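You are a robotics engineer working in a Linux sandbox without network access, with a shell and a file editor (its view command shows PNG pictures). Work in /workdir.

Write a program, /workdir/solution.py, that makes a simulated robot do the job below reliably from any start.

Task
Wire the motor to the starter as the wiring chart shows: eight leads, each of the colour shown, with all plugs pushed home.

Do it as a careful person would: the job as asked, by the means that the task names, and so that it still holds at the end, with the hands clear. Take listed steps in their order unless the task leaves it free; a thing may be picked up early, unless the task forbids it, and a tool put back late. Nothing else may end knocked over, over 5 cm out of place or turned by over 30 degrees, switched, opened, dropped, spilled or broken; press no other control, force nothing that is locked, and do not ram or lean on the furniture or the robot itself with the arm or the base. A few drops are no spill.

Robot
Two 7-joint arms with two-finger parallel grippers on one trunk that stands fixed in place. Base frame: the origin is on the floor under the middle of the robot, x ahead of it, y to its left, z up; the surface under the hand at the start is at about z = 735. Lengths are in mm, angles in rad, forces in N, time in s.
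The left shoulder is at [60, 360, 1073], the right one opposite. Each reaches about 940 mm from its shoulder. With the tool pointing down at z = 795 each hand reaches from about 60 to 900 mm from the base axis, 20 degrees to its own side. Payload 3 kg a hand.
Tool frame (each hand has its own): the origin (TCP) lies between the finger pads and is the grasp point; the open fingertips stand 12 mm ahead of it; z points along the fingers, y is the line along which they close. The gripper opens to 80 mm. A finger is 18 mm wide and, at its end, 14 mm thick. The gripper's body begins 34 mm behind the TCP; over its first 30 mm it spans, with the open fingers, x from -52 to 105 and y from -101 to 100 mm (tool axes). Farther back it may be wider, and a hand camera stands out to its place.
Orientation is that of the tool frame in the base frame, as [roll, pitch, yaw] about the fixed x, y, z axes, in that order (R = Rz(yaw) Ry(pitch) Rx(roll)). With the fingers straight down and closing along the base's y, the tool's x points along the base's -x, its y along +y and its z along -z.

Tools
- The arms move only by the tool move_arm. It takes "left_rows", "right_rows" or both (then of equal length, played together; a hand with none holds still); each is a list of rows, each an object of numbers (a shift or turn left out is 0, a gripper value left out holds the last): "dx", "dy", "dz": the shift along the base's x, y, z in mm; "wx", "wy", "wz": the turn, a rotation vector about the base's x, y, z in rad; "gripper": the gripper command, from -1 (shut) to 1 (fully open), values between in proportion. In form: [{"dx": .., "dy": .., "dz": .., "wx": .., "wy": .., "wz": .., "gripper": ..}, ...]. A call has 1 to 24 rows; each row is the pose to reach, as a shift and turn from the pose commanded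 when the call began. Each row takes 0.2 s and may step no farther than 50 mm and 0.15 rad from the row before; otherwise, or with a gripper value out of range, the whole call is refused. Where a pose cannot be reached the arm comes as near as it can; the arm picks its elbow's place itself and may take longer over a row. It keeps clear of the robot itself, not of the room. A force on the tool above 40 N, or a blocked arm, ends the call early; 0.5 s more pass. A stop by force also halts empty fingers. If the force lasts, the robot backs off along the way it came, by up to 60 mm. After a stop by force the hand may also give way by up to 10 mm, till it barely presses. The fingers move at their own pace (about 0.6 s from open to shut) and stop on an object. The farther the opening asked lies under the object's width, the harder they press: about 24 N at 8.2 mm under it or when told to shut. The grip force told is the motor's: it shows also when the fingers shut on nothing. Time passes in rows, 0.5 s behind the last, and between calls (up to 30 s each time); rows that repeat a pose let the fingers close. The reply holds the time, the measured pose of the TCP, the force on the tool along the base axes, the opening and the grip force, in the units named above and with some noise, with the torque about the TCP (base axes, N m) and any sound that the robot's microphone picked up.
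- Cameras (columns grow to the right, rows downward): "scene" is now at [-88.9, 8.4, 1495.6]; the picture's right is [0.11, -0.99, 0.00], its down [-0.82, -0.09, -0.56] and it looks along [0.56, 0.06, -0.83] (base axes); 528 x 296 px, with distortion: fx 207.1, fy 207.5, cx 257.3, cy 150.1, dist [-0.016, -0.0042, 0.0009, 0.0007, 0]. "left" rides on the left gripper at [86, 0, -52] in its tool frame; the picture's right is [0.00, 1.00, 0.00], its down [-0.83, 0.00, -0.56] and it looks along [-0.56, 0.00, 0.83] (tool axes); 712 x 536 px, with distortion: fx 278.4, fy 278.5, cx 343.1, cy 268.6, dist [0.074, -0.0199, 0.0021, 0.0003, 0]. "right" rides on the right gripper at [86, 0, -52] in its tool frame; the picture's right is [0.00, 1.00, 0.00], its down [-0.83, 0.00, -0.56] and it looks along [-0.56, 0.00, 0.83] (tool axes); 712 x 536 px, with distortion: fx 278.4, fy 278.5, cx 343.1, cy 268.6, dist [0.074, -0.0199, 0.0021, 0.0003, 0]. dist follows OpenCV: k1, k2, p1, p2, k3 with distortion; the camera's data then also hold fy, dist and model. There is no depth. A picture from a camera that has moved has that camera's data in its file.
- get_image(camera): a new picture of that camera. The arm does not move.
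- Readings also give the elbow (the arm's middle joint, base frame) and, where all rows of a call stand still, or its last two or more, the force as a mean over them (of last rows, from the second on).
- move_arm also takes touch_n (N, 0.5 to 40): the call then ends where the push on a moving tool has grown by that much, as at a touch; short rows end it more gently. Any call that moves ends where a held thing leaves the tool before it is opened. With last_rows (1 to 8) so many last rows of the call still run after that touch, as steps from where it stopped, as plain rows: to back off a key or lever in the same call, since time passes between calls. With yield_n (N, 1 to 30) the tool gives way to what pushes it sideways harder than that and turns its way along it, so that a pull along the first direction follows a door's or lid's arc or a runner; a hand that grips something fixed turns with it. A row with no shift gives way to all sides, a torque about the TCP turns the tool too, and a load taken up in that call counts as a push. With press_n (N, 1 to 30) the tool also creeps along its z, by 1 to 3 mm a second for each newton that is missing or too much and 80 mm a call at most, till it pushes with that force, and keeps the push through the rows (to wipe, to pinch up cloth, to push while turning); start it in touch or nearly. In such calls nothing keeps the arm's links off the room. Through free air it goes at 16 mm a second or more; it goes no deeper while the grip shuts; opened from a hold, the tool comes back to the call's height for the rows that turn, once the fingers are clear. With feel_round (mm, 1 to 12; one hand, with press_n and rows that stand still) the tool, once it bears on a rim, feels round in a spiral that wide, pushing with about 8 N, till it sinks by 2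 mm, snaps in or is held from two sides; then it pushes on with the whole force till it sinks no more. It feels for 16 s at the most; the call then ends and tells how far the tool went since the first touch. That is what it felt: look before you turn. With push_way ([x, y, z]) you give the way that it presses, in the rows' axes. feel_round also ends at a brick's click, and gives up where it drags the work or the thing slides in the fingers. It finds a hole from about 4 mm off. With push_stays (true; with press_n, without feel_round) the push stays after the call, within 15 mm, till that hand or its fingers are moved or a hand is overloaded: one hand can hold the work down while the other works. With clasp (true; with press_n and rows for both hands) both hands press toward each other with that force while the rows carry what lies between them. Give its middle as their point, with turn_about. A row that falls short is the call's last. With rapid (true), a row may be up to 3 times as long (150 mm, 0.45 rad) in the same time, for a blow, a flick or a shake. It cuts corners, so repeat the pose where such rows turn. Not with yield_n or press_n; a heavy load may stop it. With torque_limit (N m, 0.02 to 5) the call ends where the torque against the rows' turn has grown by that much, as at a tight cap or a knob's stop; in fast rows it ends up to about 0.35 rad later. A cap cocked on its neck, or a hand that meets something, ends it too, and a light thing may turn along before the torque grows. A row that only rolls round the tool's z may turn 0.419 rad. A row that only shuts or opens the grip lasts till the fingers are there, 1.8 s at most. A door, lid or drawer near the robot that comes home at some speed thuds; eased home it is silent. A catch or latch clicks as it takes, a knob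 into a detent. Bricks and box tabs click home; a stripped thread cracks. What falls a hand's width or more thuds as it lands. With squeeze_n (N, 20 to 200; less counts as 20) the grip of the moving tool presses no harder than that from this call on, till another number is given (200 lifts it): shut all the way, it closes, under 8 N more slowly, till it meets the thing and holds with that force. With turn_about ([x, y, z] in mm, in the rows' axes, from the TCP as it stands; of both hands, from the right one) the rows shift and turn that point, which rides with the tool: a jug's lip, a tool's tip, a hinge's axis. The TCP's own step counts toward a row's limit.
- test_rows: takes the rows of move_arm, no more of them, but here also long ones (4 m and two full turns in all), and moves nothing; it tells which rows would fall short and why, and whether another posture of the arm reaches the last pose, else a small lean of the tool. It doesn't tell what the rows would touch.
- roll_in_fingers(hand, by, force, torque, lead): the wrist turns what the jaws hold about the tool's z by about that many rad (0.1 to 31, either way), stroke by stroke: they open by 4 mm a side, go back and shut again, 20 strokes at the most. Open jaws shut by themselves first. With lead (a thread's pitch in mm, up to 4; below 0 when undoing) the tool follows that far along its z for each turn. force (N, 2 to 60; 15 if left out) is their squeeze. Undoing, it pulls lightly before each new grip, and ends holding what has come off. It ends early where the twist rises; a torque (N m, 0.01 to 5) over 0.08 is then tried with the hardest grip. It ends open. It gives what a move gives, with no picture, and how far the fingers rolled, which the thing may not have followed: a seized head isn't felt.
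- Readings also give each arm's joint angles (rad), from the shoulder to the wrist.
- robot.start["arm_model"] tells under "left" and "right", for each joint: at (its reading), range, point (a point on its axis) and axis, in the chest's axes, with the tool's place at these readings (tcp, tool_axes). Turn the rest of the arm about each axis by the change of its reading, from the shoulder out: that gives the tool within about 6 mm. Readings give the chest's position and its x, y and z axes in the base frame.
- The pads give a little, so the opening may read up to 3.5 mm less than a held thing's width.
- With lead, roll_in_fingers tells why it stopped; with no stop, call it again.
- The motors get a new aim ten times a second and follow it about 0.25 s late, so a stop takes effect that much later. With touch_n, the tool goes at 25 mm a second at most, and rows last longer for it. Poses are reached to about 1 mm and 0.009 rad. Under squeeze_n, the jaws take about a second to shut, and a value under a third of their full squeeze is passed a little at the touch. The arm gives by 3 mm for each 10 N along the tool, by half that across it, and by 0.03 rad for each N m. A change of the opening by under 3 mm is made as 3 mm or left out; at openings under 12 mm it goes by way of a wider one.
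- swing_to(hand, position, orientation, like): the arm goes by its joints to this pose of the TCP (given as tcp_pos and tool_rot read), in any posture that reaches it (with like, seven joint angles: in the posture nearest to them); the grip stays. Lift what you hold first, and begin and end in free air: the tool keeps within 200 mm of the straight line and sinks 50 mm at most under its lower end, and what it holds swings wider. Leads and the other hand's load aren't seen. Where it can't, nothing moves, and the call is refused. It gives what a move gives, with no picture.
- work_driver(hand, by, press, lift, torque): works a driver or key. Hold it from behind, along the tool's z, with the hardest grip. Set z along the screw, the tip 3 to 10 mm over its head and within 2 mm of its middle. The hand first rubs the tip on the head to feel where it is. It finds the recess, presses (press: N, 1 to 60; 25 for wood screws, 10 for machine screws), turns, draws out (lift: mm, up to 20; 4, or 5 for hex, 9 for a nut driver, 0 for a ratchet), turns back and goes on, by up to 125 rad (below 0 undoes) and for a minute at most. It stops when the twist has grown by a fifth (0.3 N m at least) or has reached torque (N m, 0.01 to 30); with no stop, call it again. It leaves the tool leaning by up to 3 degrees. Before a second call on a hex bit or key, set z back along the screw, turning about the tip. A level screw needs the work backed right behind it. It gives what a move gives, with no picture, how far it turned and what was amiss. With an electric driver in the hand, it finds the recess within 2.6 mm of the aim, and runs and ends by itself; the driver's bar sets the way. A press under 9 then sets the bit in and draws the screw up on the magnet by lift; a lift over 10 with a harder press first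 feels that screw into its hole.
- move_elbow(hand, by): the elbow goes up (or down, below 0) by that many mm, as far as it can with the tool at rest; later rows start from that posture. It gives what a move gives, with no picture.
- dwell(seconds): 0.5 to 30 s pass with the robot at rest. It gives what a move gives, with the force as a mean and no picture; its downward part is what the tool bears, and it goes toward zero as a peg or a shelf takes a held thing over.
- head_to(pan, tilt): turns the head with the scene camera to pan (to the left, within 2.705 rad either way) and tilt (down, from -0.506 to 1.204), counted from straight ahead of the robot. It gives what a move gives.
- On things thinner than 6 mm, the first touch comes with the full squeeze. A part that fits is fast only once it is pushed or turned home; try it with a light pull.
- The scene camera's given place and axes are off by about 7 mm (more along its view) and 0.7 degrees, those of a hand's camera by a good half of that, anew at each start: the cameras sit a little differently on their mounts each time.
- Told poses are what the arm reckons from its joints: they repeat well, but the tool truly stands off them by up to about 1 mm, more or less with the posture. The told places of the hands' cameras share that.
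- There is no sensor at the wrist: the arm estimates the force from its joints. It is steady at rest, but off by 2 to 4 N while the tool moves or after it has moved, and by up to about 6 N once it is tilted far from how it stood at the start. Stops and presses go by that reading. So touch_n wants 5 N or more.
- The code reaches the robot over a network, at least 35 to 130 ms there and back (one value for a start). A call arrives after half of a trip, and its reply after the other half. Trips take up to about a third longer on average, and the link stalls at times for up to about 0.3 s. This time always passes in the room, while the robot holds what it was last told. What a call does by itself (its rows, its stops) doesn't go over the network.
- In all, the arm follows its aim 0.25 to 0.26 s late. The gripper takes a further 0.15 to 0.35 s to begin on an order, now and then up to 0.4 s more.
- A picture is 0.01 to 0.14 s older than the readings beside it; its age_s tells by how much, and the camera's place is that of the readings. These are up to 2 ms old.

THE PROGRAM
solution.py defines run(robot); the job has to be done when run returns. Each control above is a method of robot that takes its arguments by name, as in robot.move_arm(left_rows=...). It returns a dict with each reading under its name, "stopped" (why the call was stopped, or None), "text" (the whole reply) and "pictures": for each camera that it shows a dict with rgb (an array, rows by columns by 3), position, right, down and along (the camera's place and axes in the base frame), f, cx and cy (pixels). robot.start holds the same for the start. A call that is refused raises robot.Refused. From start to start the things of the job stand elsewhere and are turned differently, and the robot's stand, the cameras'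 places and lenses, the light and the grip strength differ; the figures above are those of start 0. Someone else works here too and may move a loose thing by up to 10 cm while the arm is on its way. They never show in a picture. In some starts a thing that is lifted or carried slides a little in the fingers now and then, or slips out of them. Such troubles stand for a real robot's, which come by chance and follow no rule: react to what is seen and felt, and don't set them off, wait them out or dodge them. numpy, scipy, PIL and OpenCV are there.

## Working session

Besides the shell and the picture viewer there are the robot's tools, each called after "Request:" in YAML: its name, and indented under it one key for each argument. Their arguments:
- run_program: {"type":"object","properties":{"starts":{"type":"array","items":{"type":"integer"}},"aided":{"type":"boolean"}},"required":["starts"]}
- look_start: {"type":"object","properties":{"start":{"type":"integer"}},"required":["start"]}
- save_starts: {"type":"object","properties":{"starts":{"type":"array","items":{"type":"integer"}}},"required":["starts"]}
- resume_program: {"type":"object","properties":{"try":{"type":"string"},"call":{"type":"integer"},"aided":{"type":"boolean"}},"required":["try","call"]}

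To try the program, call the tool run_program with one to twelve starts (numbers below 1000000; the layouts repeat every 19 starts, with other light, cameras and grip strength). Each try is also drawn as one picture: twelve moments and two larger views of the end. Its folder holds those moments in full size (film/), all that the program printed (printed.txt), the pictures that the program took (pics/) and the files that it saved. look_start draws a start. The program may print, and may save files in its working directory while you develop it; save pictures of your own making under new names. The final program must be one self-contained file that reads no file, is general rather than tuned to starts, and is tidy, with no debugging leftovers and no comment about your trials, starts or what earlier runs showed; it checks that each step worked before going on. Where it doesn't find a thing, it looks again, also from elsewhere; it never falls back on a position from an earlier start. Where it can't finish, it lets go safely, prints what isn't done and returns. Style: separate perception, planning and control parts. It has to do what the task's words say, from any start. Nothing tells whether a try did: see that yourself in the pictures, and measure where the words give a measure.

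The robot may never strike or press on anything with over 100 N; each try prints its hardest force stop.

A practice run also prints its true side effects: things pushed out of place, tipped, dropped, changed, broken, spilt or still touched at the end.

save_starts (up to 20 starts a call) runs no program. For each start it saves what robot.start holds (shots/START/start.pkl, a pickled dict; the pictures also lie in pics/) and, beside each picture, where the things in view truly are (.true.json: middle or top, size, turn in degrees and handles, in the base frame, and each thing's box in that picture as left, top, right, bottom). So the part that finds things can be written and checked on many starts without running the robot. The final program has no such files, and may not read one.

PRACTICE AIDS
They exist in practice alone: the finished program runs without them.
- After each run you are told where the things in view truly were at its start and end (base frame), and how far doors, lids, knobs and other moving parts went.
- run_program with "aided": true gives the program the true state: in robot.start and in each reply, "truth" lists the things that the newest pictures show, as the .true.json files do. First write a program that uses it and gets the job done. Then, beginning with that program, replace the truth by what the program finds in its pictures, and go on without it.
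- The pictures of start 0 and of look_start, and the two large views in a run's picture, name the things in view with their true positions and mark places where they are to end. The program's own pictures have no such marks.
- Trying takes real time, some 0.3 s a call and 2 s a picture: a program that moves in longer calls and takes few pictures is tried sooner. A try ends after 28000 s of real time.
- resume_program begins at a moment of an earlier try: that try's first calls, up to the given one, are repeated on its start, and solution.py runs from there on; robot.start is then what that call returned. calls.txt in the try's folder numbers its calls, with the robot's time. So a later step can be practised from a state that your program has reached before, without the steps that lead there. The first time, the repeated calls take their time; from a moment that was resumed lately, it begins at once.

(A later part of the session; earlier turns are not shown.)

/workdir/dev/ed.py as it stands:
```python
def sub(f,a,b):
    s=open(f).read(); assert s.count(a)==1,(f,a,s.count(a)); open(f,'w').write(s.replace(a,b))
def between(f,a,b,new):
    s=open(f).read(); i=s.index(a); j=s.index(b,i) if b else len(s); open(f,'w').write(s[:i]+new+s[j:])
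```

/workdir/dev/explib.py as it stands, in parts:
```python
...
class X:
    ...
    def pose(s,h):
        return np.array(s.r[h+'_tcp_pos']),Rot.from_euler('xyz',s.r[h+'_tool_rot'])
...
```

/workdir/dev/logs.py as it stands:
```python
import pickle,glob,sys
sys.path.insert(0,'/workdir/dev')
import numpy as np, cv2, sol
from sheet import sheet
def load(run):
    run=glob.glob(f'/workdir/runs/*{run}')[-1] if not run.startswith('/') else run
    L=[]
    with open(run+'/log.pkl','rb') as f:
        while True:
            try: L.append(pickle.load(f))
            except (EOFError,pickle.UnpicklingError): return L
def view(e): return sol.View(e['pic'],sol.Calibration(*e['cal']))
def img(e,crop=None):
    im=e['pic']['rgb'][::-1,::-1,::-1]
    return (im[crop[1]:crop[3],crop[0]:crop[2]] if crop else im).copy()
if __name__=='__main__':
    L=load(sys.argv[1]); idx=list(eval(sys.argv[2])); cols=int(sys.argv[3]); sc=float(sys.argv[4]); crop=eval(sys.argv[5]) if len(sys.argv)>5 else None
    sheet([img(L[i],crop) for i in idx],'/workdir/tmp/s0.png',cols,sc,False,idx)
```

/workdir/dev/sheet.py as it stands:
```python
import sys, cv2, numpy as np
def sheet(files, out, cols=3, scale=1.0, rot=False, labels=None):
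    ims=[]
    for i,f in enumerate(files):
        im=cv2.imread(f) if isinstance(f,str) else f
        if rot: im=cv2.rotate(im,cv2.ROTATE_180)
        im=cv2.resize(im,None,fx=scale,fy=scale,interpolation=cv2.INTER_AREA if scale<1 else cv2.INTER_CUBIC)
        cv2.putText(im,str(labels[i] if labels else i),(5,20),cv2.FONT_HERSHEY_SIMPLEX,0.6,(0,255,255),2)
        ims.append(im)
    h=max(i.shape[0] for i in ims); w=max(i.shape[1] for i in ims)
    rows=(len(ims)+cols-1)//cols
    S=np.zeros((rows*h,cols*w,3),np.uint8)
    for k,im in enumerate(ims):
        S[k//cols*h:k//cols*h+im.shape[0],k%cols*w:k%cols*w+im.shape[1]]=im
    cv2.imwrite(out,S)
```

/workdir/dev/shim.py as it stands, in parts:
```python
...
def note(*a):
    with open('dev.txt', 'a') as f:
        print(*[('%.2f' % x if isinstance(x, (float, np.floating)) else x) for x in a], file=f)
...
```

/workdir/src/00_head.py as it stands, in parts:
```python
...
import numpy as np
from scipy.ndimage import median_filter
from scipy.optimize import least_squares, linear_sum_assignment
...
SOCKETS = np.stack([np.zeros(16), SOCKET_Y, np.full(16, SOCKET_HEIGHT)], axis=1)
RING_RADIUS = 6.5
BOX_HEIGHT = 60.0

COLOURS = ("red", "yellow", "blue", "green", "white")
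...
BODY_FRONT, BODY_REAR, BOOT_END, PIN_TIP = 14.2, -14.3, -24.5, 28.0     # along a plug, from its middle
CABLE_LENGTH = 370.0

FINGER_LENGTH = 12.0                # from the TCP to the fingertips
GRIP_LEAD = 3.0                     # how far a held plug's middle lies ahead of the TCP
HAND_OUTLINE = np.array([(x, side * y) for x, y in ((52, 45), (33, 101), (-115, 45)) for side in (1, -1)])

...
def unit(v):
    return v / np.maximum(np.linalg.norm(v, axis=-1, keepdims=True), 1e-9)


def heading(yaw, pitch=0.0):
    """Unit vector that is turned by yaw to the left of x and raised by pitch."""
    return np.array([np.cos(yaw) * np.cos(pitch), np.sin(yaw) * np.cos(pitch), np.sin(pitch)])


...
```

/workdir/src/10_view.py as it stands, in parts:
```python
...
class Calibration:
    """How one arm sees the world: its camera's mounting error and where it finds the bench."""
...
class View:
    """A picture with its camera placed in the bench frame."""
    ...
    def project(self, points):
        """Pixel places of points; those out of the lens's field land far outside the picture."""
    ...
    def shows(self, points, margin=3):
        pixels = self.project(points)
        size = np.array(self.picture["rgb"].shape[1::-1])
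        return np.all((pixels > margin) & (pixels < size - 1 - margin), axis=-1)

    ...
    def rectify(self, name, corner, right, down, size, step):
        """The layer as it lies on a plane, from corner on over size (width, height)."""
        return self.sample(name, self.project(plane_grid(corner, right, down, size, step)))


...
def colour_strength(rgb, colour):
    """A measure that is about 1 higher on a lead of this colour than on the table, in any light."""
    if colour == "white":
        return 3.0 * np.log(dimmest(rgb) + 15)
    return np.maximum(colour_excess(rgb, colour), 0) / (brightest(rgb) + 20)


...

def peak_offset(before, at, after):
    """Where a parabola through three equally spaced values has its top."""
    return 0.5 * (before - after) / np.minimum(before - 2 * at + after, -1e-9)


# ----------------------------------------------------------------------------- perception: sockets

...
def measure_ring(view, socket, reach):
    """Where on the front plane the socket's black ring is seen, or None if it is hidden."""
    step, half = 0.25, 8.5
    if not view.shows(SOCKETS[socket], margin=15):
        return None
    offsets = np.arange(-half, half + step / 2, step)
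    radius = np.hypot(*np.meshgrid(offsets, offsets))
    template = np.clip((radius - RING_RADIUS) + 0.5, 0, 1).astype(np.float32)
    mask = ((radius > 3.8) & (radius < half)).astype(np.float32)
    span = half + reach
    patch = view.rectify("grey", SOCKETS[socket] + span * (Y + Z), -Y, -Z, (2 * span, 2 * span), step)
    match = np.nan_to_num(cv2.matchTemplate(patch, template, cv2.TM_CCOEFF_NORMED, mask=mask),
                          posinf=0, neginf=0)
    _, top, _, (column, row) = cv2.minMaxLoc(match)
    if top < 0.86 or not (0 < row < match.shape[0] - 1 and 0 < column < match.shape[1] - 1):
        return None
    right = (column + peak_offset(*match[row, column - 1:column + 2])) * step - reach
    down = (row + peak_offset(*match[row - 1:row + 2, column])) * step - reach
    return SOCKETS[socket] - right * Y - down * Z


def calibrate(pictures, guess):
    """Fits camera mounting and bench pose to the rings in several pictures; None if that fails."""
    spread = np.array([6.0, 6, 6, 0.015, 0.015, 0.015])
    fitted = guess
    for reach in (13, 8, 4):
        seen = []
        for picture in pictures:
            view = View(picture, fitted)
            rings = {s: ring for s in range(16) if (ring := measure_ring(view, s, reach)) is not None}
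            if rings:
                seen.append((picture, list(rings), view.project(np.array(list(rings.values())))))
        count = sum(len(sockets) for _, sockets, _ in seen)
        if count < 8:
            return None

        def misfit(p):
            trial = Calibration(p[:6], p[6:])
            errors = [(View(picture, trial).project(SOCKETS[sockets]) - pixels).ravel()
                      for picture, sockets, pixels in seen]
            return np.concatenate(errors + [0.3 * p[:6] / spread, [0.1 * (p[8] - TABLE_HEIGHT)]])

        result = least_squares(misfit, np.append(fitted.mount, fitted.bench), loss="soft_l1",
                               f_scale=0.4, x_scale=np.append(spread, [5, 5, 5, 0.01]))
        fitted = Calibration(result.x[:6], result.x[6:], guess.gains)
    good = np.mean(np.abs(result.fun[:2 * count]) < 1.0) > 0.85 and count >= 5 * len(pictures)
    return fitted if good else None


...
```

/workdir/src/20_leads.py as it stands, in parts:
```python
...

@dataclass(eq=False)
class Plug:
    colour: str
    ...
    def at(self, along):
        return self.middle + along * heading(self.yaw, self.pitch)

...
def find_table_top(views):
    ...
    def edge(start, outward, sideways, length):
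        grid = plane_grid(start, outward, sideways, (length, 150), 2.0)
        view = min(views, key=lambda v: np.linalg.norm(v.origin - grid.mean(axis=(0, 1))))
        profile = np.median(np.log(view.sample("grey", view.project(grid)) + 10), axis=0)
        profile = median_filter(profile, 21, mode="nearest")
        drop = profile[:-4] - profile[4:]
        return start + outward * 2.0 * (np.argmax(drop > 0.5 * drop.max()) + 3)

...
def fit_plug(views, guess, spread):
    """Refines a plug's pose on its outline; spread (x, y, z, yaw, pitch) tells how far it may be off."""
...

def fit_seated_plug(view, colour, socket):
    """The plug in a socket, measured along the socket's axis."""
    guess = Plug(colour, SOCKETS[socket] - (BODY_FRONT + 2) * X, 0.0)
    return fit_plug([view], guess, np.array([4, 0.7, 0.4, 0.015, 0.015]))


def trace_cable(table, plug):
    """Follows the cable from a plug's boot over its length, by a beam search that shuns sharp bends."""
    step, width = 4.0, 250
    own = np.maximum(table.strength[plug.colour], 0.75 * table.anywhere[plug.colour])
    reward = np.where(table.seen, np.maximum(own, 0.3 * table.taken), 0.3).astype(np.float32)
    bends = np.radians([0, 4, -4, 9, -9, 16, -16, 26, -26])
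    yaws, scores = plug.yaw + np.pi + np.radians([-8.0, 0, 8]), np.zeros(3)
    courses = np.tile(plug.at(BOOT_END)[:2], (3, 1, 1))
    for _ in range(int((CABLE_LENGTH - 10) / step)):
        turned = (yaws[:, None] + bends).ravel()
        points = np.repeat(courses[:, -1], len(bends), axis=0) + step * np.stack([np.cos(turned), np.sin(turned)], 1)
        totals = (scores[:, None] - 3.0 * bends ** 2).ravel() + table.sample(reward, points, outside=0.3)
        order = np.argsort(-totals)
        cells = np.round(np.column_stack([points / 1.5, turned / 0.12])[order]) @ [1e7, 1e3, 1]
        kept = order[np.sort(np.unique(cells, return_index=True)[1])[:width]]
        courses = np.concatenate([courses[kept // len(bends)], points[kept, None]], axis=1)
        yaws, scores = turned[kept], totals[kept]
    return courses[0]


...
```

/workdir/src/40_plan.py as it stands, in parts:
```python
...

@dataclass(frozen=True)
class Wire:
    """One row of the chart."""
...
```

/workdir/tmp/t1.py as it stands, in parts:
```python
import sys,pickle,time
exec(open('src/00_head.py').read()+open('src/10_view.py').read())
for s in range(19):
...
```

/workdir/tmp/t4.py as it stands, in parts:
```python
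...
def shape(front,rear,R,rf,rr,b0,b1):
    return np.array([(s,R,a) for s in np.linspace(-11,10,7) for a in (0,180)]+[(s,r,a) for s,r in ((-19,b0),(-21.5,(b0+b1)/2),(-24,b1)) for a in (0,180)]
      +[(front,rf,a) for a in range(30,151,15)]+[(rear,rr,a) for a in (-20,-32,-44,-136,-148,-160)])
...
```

View /workdir/tmp/s0.png

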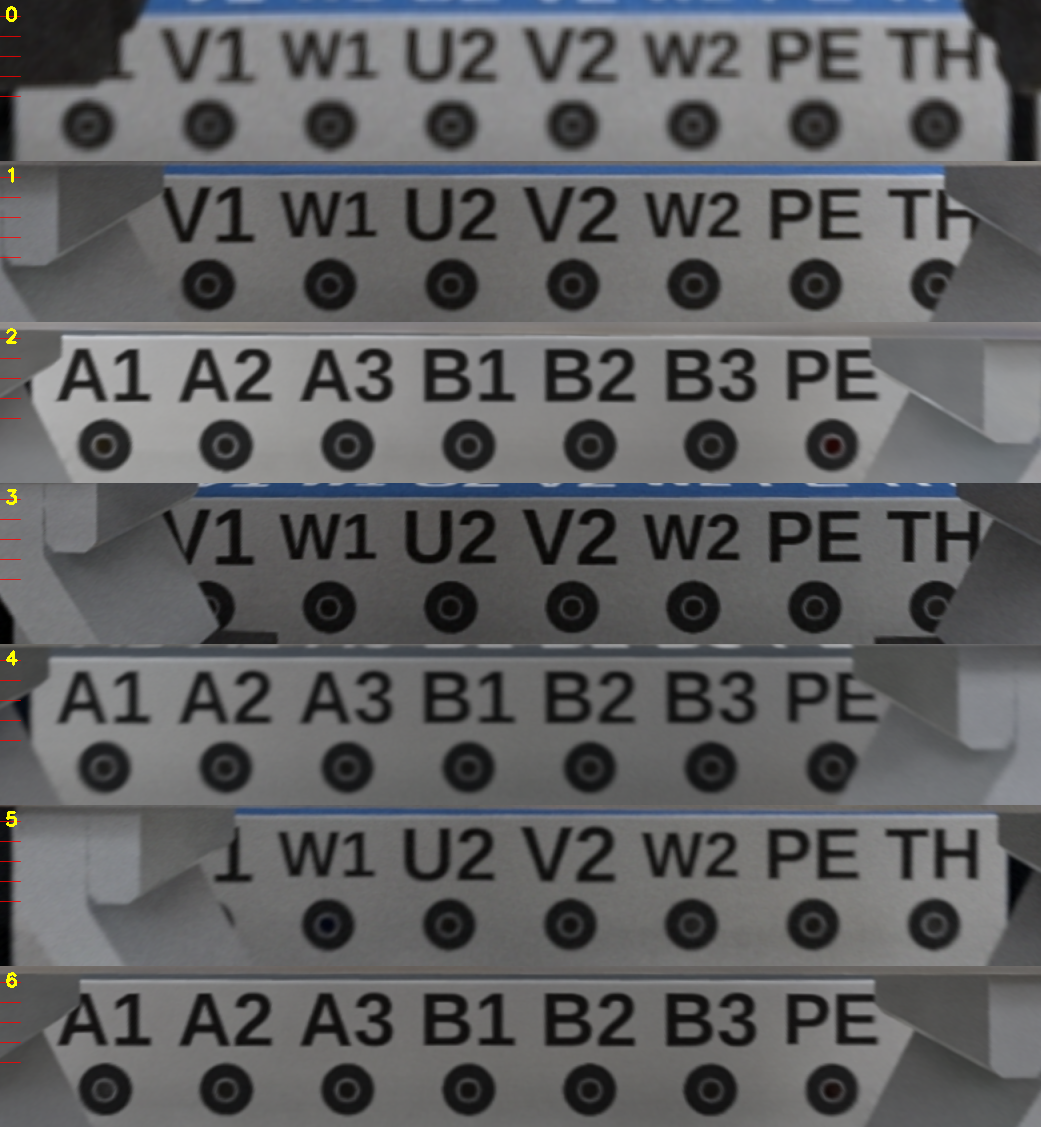

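```bash
cd /workdir && cp -r src tmp/src_013 && python3 - <<'E'
import sys; sys.path.insert(0,'dev')
from ed import *
f='src/00_head.py'
sub(f,"BOX_HEIGHT = 60.0\n","LABELS = SOCKETS + [2.0, 0.0, 16.7]\nLABEL_SIZE = np.array([28.0, 16.8])\nCHART_DEPTH = 85.0                  # the chart hangs about this far behind the sockets\n")
sub(f,"CABLE_LENGTH = 370.0\n","CABLE_LENGTH = 370.0\nHOME_DEPTH = PIN_TIP - BODY_FRONT\n")
sub(f,"GRIP_LEAD = 3.0                     # how far a held plug's middle lies ahead of the TCP\n","")
sub(f,"from scipy.ndimage import median_filter","from scipy import ndimage")
sub('src/20_leads.py',"profile = median_filter(","profile = ndimage.median_filter(")
f='src/10_view.py'
between(f,"def peak_offset(","# ----------------------------------------------------------------------------- perception: sockets",'''def best_match(picture, template, least, mask=None):
    """The (column, row) at which the template fits into the picture, or None if it fits nowhere."""
    match = np.nan_to_num(cv2.matchTemplate(picture, template, cv2.TM_CCOEFF_NORMED, mask=mask), posinf=0, neginf=0)
    _, top, _, (column, row) = cv2.minMaxLoc(match)
    if top < least or not (0 < row < match.shape[0] - 1 and 0 < column < match.shape[1] - 1):
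        return None
    before, _, after = np.array([match[row, column - 1:column + 2], match[row - 1:row + 2, column]]).T
    return [column, row] + 0.5 * (before - after) / np.minimum(before - 2 * top + after, -1e-9)


''')
between(f,"    match = np.nan_to_num(cv2.matchTemplate(patch,","def calibrate(",'''    found = best_match(patch, template, 0.86, mask)
    return None if found is None else SOCKETS[socket] - (found * step - reach) @ [Y, Z]


''')
open(f,'a').write('''

class Box:
    """A terminal box. It stands loose and may slide under a push, so it is followed by its labels."""
    STEP = 0.4

    def __init__(self, sockets, view):
        self.sockets = list(sockets)
        self.middle = SOCKETS[self.sockets].mean(axis=0)
        self.pose = np.zeros(3)
        self.labels = [self.label(view, socket) for socket in self.sockets]

    @property
    def yaw(self):
        return self.pose[2]

    def place(self, points, pose=None):
        """Where points of the box, given as they were at first, are now."""
        x, y, yaw = self.pose if pose is None else pose
        return self.middle + [x, y, 0] + Rotation.from_rotvec(yaw * Z).apply(points - self.middle)

    def label(self, view, socket, margin=0.0):
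        size = LABEL_SIZE + 2 * margin
        corner = self.place(LABELS[socket] + size / 2 @ [Y, Z])
        return view.rectify("grey", corner, heading(self.yaw - np.pi / 2), -Z, size, self.STEP)

    def follow(self, view):
        """Takes the box's pose from a picture; tells whether enough labels were found for that."""
        for reach in (14.0, 2.8):
            sockets, pixels = [], []
            for socket, label in zip(self.sockets, self.labels):
                found = best_match(self.label(view, socket, reach), label, 0.85)
                if found is not None and view.shows(self.place(LABELS[socket]), margin=20):
                    sockets.append(socket)
                    pixels.append(view.project(self.place(LABELS[socket] - (found * self.STEP - reach) @ [Y, Z])))
            if len(sockets) < 2:
                return False

            def misfit(pose):
                return np.append(view.project(self.place(LABELS[sockets], pose)) - pixels, 10 * (pose[2] - self.yaw))

            self.pose = least_squares(misfit, self.pose, loss="soft_l1", f_scale=0.4, x_scale=[1, 1, 0.01]).x
        return True
''')
open('src/30_chart.py','w').write('''# ----------------------------------------------------------------------------- perception: the chart

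@dataclass(frozen=True)
class Wire:
    """One row of the chart: a lead's colour and the numbers of its two sockets."""
    colour: str
    motor: int
    starter: int


def ink(grey):
    """How much darker each pixel is than the ground that it is printed on."""
    return 1 - grey / (cv2.morphologyEx(grey, cv2.MORPH_CLOSE, np.ones((21, 21))) + 1)


def word_shape(darkness):
    """A word cut to its extent and brought to a standard size, as a unit vector."""
    rows, columns = np.nonzero(darkness > 0.55 * darkness.max())
    word = darkness[rows.min():rows.max() + 1, columns.min():columns.max() + 1]
    word = cv2.GaussianBlur(cv2.resize(word, (36, 20), interpolation=cv2.INTER_AREA), (0, 0), 1.0)
    return unit((word - word.mean()).ravel())


def name_sockets(words, box):
    """The socket whose label each word is, or None unless all of them match well."""
    likeness = np.array([word_shape(word) for word in words]) @ np.array([word_shape(ink(l)) for l in box.labels]).T
    rows, columns = linear_sum_assignment(-likeness)
    note("likeness", likeness[rows, columns].round(2).tolist(), np.sort(likeness, axis=1)[:, -2].round(2).tolist())  #DEV
    return [box.sockets[k] for k in columns] if likeness[rows, columns].min() > 0.65 else None


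def lead_colour(rgb):
    strengths = {colour: colour_strength(rgb, colour) for colour in COLOURS if colour != "white"}
    return max(strengths, key=strengths.get) if max(strengths.values()) > 0.35 else "white"


def read_chart(view, motor, starter):
    """The wires that the chart lists, or None. Each row has a coloured bar between two sockets' names."""
    rgb = view.rectify("rgb", np.array([CHART_DEPTH, 300, 400]), -Y, -Z, (600, 310), 0.5)
    painted = np.max([colour_strength(rgb, colour) for colour in COLOURS if colour != "white"], axis=0) > 0.4
    bars = np.flatnonzero(painted.mean(axis=0) > 0.15)
    if len(bars) < 200 or bars[0] < 150 or bars[-1] > rgb.shape[1] - 150:
        return None
    darkness = ink(rgb.mean(axis=2))
    left, right = darkness[:, bars[0] - 150:bars[0] - 16], darkness[:, bars[-1] + 16:bars[-1] + 150]
    lines = [line for line, in ndimage.find_objects(ndimage.label(left.max(axis=1) > 0.35)[0])]
    rows = [slice(max(line.start - 6, 0), line.stop + 6) for line in lines
            if 24 < line.stop - line.start < 56 and np.ptp(np.nonzero(left[line] > 0.35)[1]) < 105]
    if len(rows) != len(motor.sockets):
        return None
    ends = name_sockets([left[row] for row in rows], motor), name_sockets([right[row] for row in rows], starter)
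    if None in ends:
        return None
    colours = [lead_colour(np.median(rgb[row, bars[0] + 10:bars[0] + 60][12:-12], axis=(0, 1))) for row in rows]
    return [Wire(*row) for row in zip(colours, *ends)]
''')
between('src/40_plan.py','@dataclass(frozen=True)\nclass Wire','@dataclass(eq=False)\nclass Reach','')
f='src/20_leads.py'
between(f,'def fit_seated_plug','def trace_cable','''def fit_seated_plug(view, colour, box, socket):
    """The plug in a socket, measured along the socket's axis."""
    guess = Plug(colour, box.place(SOCKETS[socket] - (BODY_FRONT + 2) * X), box.yaw)
    return fit_plug([view], guess, np.array([4, 0.5, 0.3, 0.015, 0.015]))


''')
E
sed -i 's/GRIP_LEAD/3.0/' src/40_plan.py src/60_skills.py; python3 dev/build.py; cat > tmp/c4.py <<'E'
import sys; sys.path.insert(0,'/workdir/dev')
from logs import *
np.set_printoptions(precision=2,suppress=True)
for s in (0,3,7):
    L=load(f'013_start{s}')
    cal={e['arm']:e['cal'] for e in L[15:25]}
    V=lambda i: sol.View(L[i]['pic'],sol.Calibration(*cal[L[i]['arm']]))
    B=[sol.Box(range(8),V(1)),sol.Box(range(8,16),V(8))]
    if s==7: print(sol.read_chart(V(15),*B))
    for l in open(f'runs/013_start{s}/dev.txt'):
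        w=l.split()
        if w[0]=='PIC': i=int(w[1])
        if w[0]=='ring':
            k=int(w[1]); b=B[k//8]; ok=b.follow(V(i)); a='aim %s %s'%(ok,(b.place(sol.SOCKETS[k])-sol.SOCKETS[k])[:2])
        if w[0]=='seated':
            k=int(w[1]); b=B[k//8]; ok=b.follow(V(i)); p=sol.fit_seated_plug(V(i),w[2],b,k); h=b.place(sol.SOCKETS[k])
            print(s,k,w[2],a,'after',ok,(h-sol.SOCKETS[k])[:2],'yaw %.1f'%np.degrees(b.yaw),'out',(h-p.at(14.2)),'%.2f'%p.score)
E
python3 tmp/c4.py
```

```text
0 10 blue aim True [-1.37 -0.17] after True [-0.7   0.07] yaw -0.3 out [-0.75 -0.2  -0.11] 0.64
0 2 blue aim True [-0.75 -0.74] after True [-0.51 -0.69] yaw -0.1 out [-0.41 -0.45 -0.13] 0.66
0 8 red aim True [ 0.16 -0.79] after True [2.99 0.14] yaw -1.2 out [-0.87 -0.45 -0.1 ] 0.68
0 0 red aim True [-0.58 -1.65] after True [-0.37 -1.2 ] yaw -0.1 out [-0.52 -0.89 -0.02] 0.71
0 1 yellow aim True [-0.72 -1.17] after True [-0.41 -0.98] yaw -0.0 out [-0.92 -0.61 -0.07] 0.65
0 9 yellow aim True [2.54 0.15] after True [3.72 0.69] yaw -1.6 out [-1.28 -0.17 -0.09] 0.60
0 12 yellow aim True [1.37 1.67] after True [1.24 1.18] yaw -1.6 out [-1.05  0.36 -0.07] 0.63
0 3 yellow aim True [-0.99 -0.55] after True [-0.7  -0.67] yaw 0.2 out [-1.02 -0.09 -0.08] 0.64
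0 5 red aim True [-0.19 -0.31] after True [ 0.59 -0.63] yaw 0.7 out [-0.72  0.13 -0.02] 0.71
0 11 red aim True [2.05 1.33] after True [2.58 1.29] yaw -1.9 out [-0.91  0.2  -0.09] 0.68
0 6 green aim True [ 1.41 -0.61] after True [ 3.02 -0.88] yaw 1.3 out [-0.87  0.19 -0.15] 0.66
0 14 green aim True [0.09 2.13] after True [0.12 1.74] yaw -1.8 out [-0.67  0.56 -0.12] 0.65
0 7 white aim True [ 4.06 -0.4 ] after True [ 5.73 -1.05] yaw 1.8 out [4.47 0.53 0.  ] 0.98
0 15 white aim True [-0.37  2.29] after True [1.12 1.19] yaw -1.0 out [10.31  0.74 -0.06] 0.31
0 13 blue aim True [1.91 0.51] after True [2.13 0.57] yaw -1.1 out [-1.06  0.51 -0.13] 0.67
0 4 blue aim True [ 2.44 -1.55] after True [ 2.74 -1.89] yaw 1.8 out [-0.63 -0.04 -0.11] 0.64
3 1 yellow aim True [ 0.33 -1.68] after True [ 0.53 -1.58] yaw -0.2 out [-0.48 -1.23 -0.08] 0.66
3 9 yellow aim True [-0.1  -0.44] after True [1.11 0.14] yaw -0.6 out [-1.3  -0.3  -0.09] 0.65
3 0 red aim True [ 0.23 -1.54] after True [ 0.37 -1.81] yaw -0.2 out [ 0.34 -1.66 -0.15] 0.69
3 8 red aim True [ 2.15 -0.39] after True [6.47 0.71] yaw -1.8 out [-0.82 -0.59 -0.12] 0.67
3 10 blue aim True [3.92 1.03] after True [4.06 1.62] yaw -1.9 out [-0.65  0.16 -0.16] 0.63
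3 2 blue aim True [ 0.27 -1.42] after True [ 0.38 -0.9 ] yaw -0.0 out [-0.33 -0.86 -0.11] 0.64
3 4 blue aim True [ 0.93 -1.13] after True [ 1.72 -1.12] yaw 0.6 out [-0.47 -0.22 -0.14] 0.65
3 13 blue aim True [0.97 2.28] after True [1.12 2.1 ] yaw -2.0 out [-0.82  0.48 -0.14] 0.63
3 11 red aim True [3.47 1.38] after True [2.9  1.61] yaw -2.0 out [ 4.1  -0.07 -0.06] 0.62
3 5 red aim True [ 2.04 -0.99] after True [ 3.08 -0.94] yaw 1.2 out [-0.8  -0.06 -0.06] 0.65
3 14 green aim True [1.01 2.86] after True [0.97 2.61] yaw -1.9 out [-1.    0.91 -0.18] 0.61
3 6 green aim True [ 3.46 -0.41] after True [ 4.84 -0.92] yaw 1.5 out [-0.6   0.2  -0.17] 0.62
3 3 yellow aim True [ 2.35 -2.5 ] after True [ 1.72 -2.  ] yaw 1.4 out [-1.05 -0.32 -0.09] 0.60
3 12 yellow aim True [2.06 2.13] after True [2.03 1.67] yaw -1.9 out [-1.32  0.21 -0.12] 0.64
3 15 white aim True [-0.88  2.62] after True [-0.5   2.37] yaw -1.8 out [ 0.05  0.77 -0.01] 0.87
None
7 14 green aim True [-0.78  0.83] after True [-1.32  0.55] yaw -0.0 out [-0.45  0.53 -0.08] 0.61
7 6 green aim True [0.   0.57] after True [ 1.31 -0.1 ] yaw 0.6 out [-0.68  0.51 -0.17] 0.67
7 5 red aim True [ 1.23 -0.59] after True [ 2.44 -0.9 ] yaw 1.1 out [-0.65  0.09 -0.11] 0.71
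7 11 red aim True [-1.17  0.35] after True [-0.08  0.58] yaw -0.4 out [-0.39  0.09 -0.03] 0.67
7 13 blue aim True [-0.25  1.16] after True [-0.22  1.11] yaw -0.4 out [-0.53  0.46 -0.1 ] 0.62
7 4 blue aim True [ 2.01 -1.69] after True [ 2.89 -1.68] yaw 1.4 out [-0.42 -0.14 -0.2 ] 0.67
7 12 yellow aim True [-0.11  1.  ] after True [0.14 1.09] yaw -0.7 out [-0.68  0.34 -0.07] 0.62
7 3 yellow aim True [ 2.03 -2.39] after True [ 2.2  -2.36] yaw 1.3 out [-0.99 -0.37 -0.12] 0.66
7 10 blue aim True [0.8  0.73] after True [1.98 0.87] yaw -1.1 out [-0.46  0.12 -0.13] 0.61
7 2 blue aim True [ 1.37 -2.61] after True [ 1.52 -2.65] yaw 1.3 out [-0.26 -0.85 -0.17] 0.68
7 9 yellow aim True [2.16 0.71] after True [3.39 1.  ] yaw -1.4 out [-0.72  0.04 -0.11] 0.60
7 1 yellow aim True [ 0.92 -2.87] after True [ 0.81 -2.75] yaw 1.3 out [-0.93 -0.91 -0.07] 0.67
```

```bash
cd /workdir && cat > tmp/c5.py <<'E'
import sys; sys.path.insert(0,'/workdir/dev')
from logs import *
np.set_printoptions(precision=2,suppress=True,linewidth=150)
Ls={s:load(f'013_start{s}')[:25] for s in (0,3,7,12)}
for x in (-1,0,0.5,1,2):
    sol.LABELS[:,0]=x; out=[]
    for s,L in Ls.items():
        cal={e['arm']:e['cal'] for e in L[15:25]}
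        V=lambda i: sol.View(L[i]['pic'],sol.Calibration(*cal[L[i]['arm']]))
        for r,i0 in ((range(8),1),(range(8,16),8)):
            b=sol.Box(r,V(i0))
            for i in range(i0+1,i0+7):
                b.pose[:]=0
                if b.follow(V(i)): out.append(b.pose*[1,1,105])
    out=np.array(out); print(x,len(out),out.mean(0),out.std(0))
E
python3 tmp/c5.py
```

```text
-1 48 [-0.23  0.03 -0.02] [0.62 0.32 0.26]
0 48 [-0.22  0.04 -0.01] [0.6  0.24 0.24]
0.5 48 [-0.22  0.05 -0.01] [0.64 0.25 0.24]
1 48 [-0.23  0.04 -0.01] [0.71 0.3  0.24]
2 48 [-0.21  0.04 -0.01] [0.91 0.44 0.27]
```

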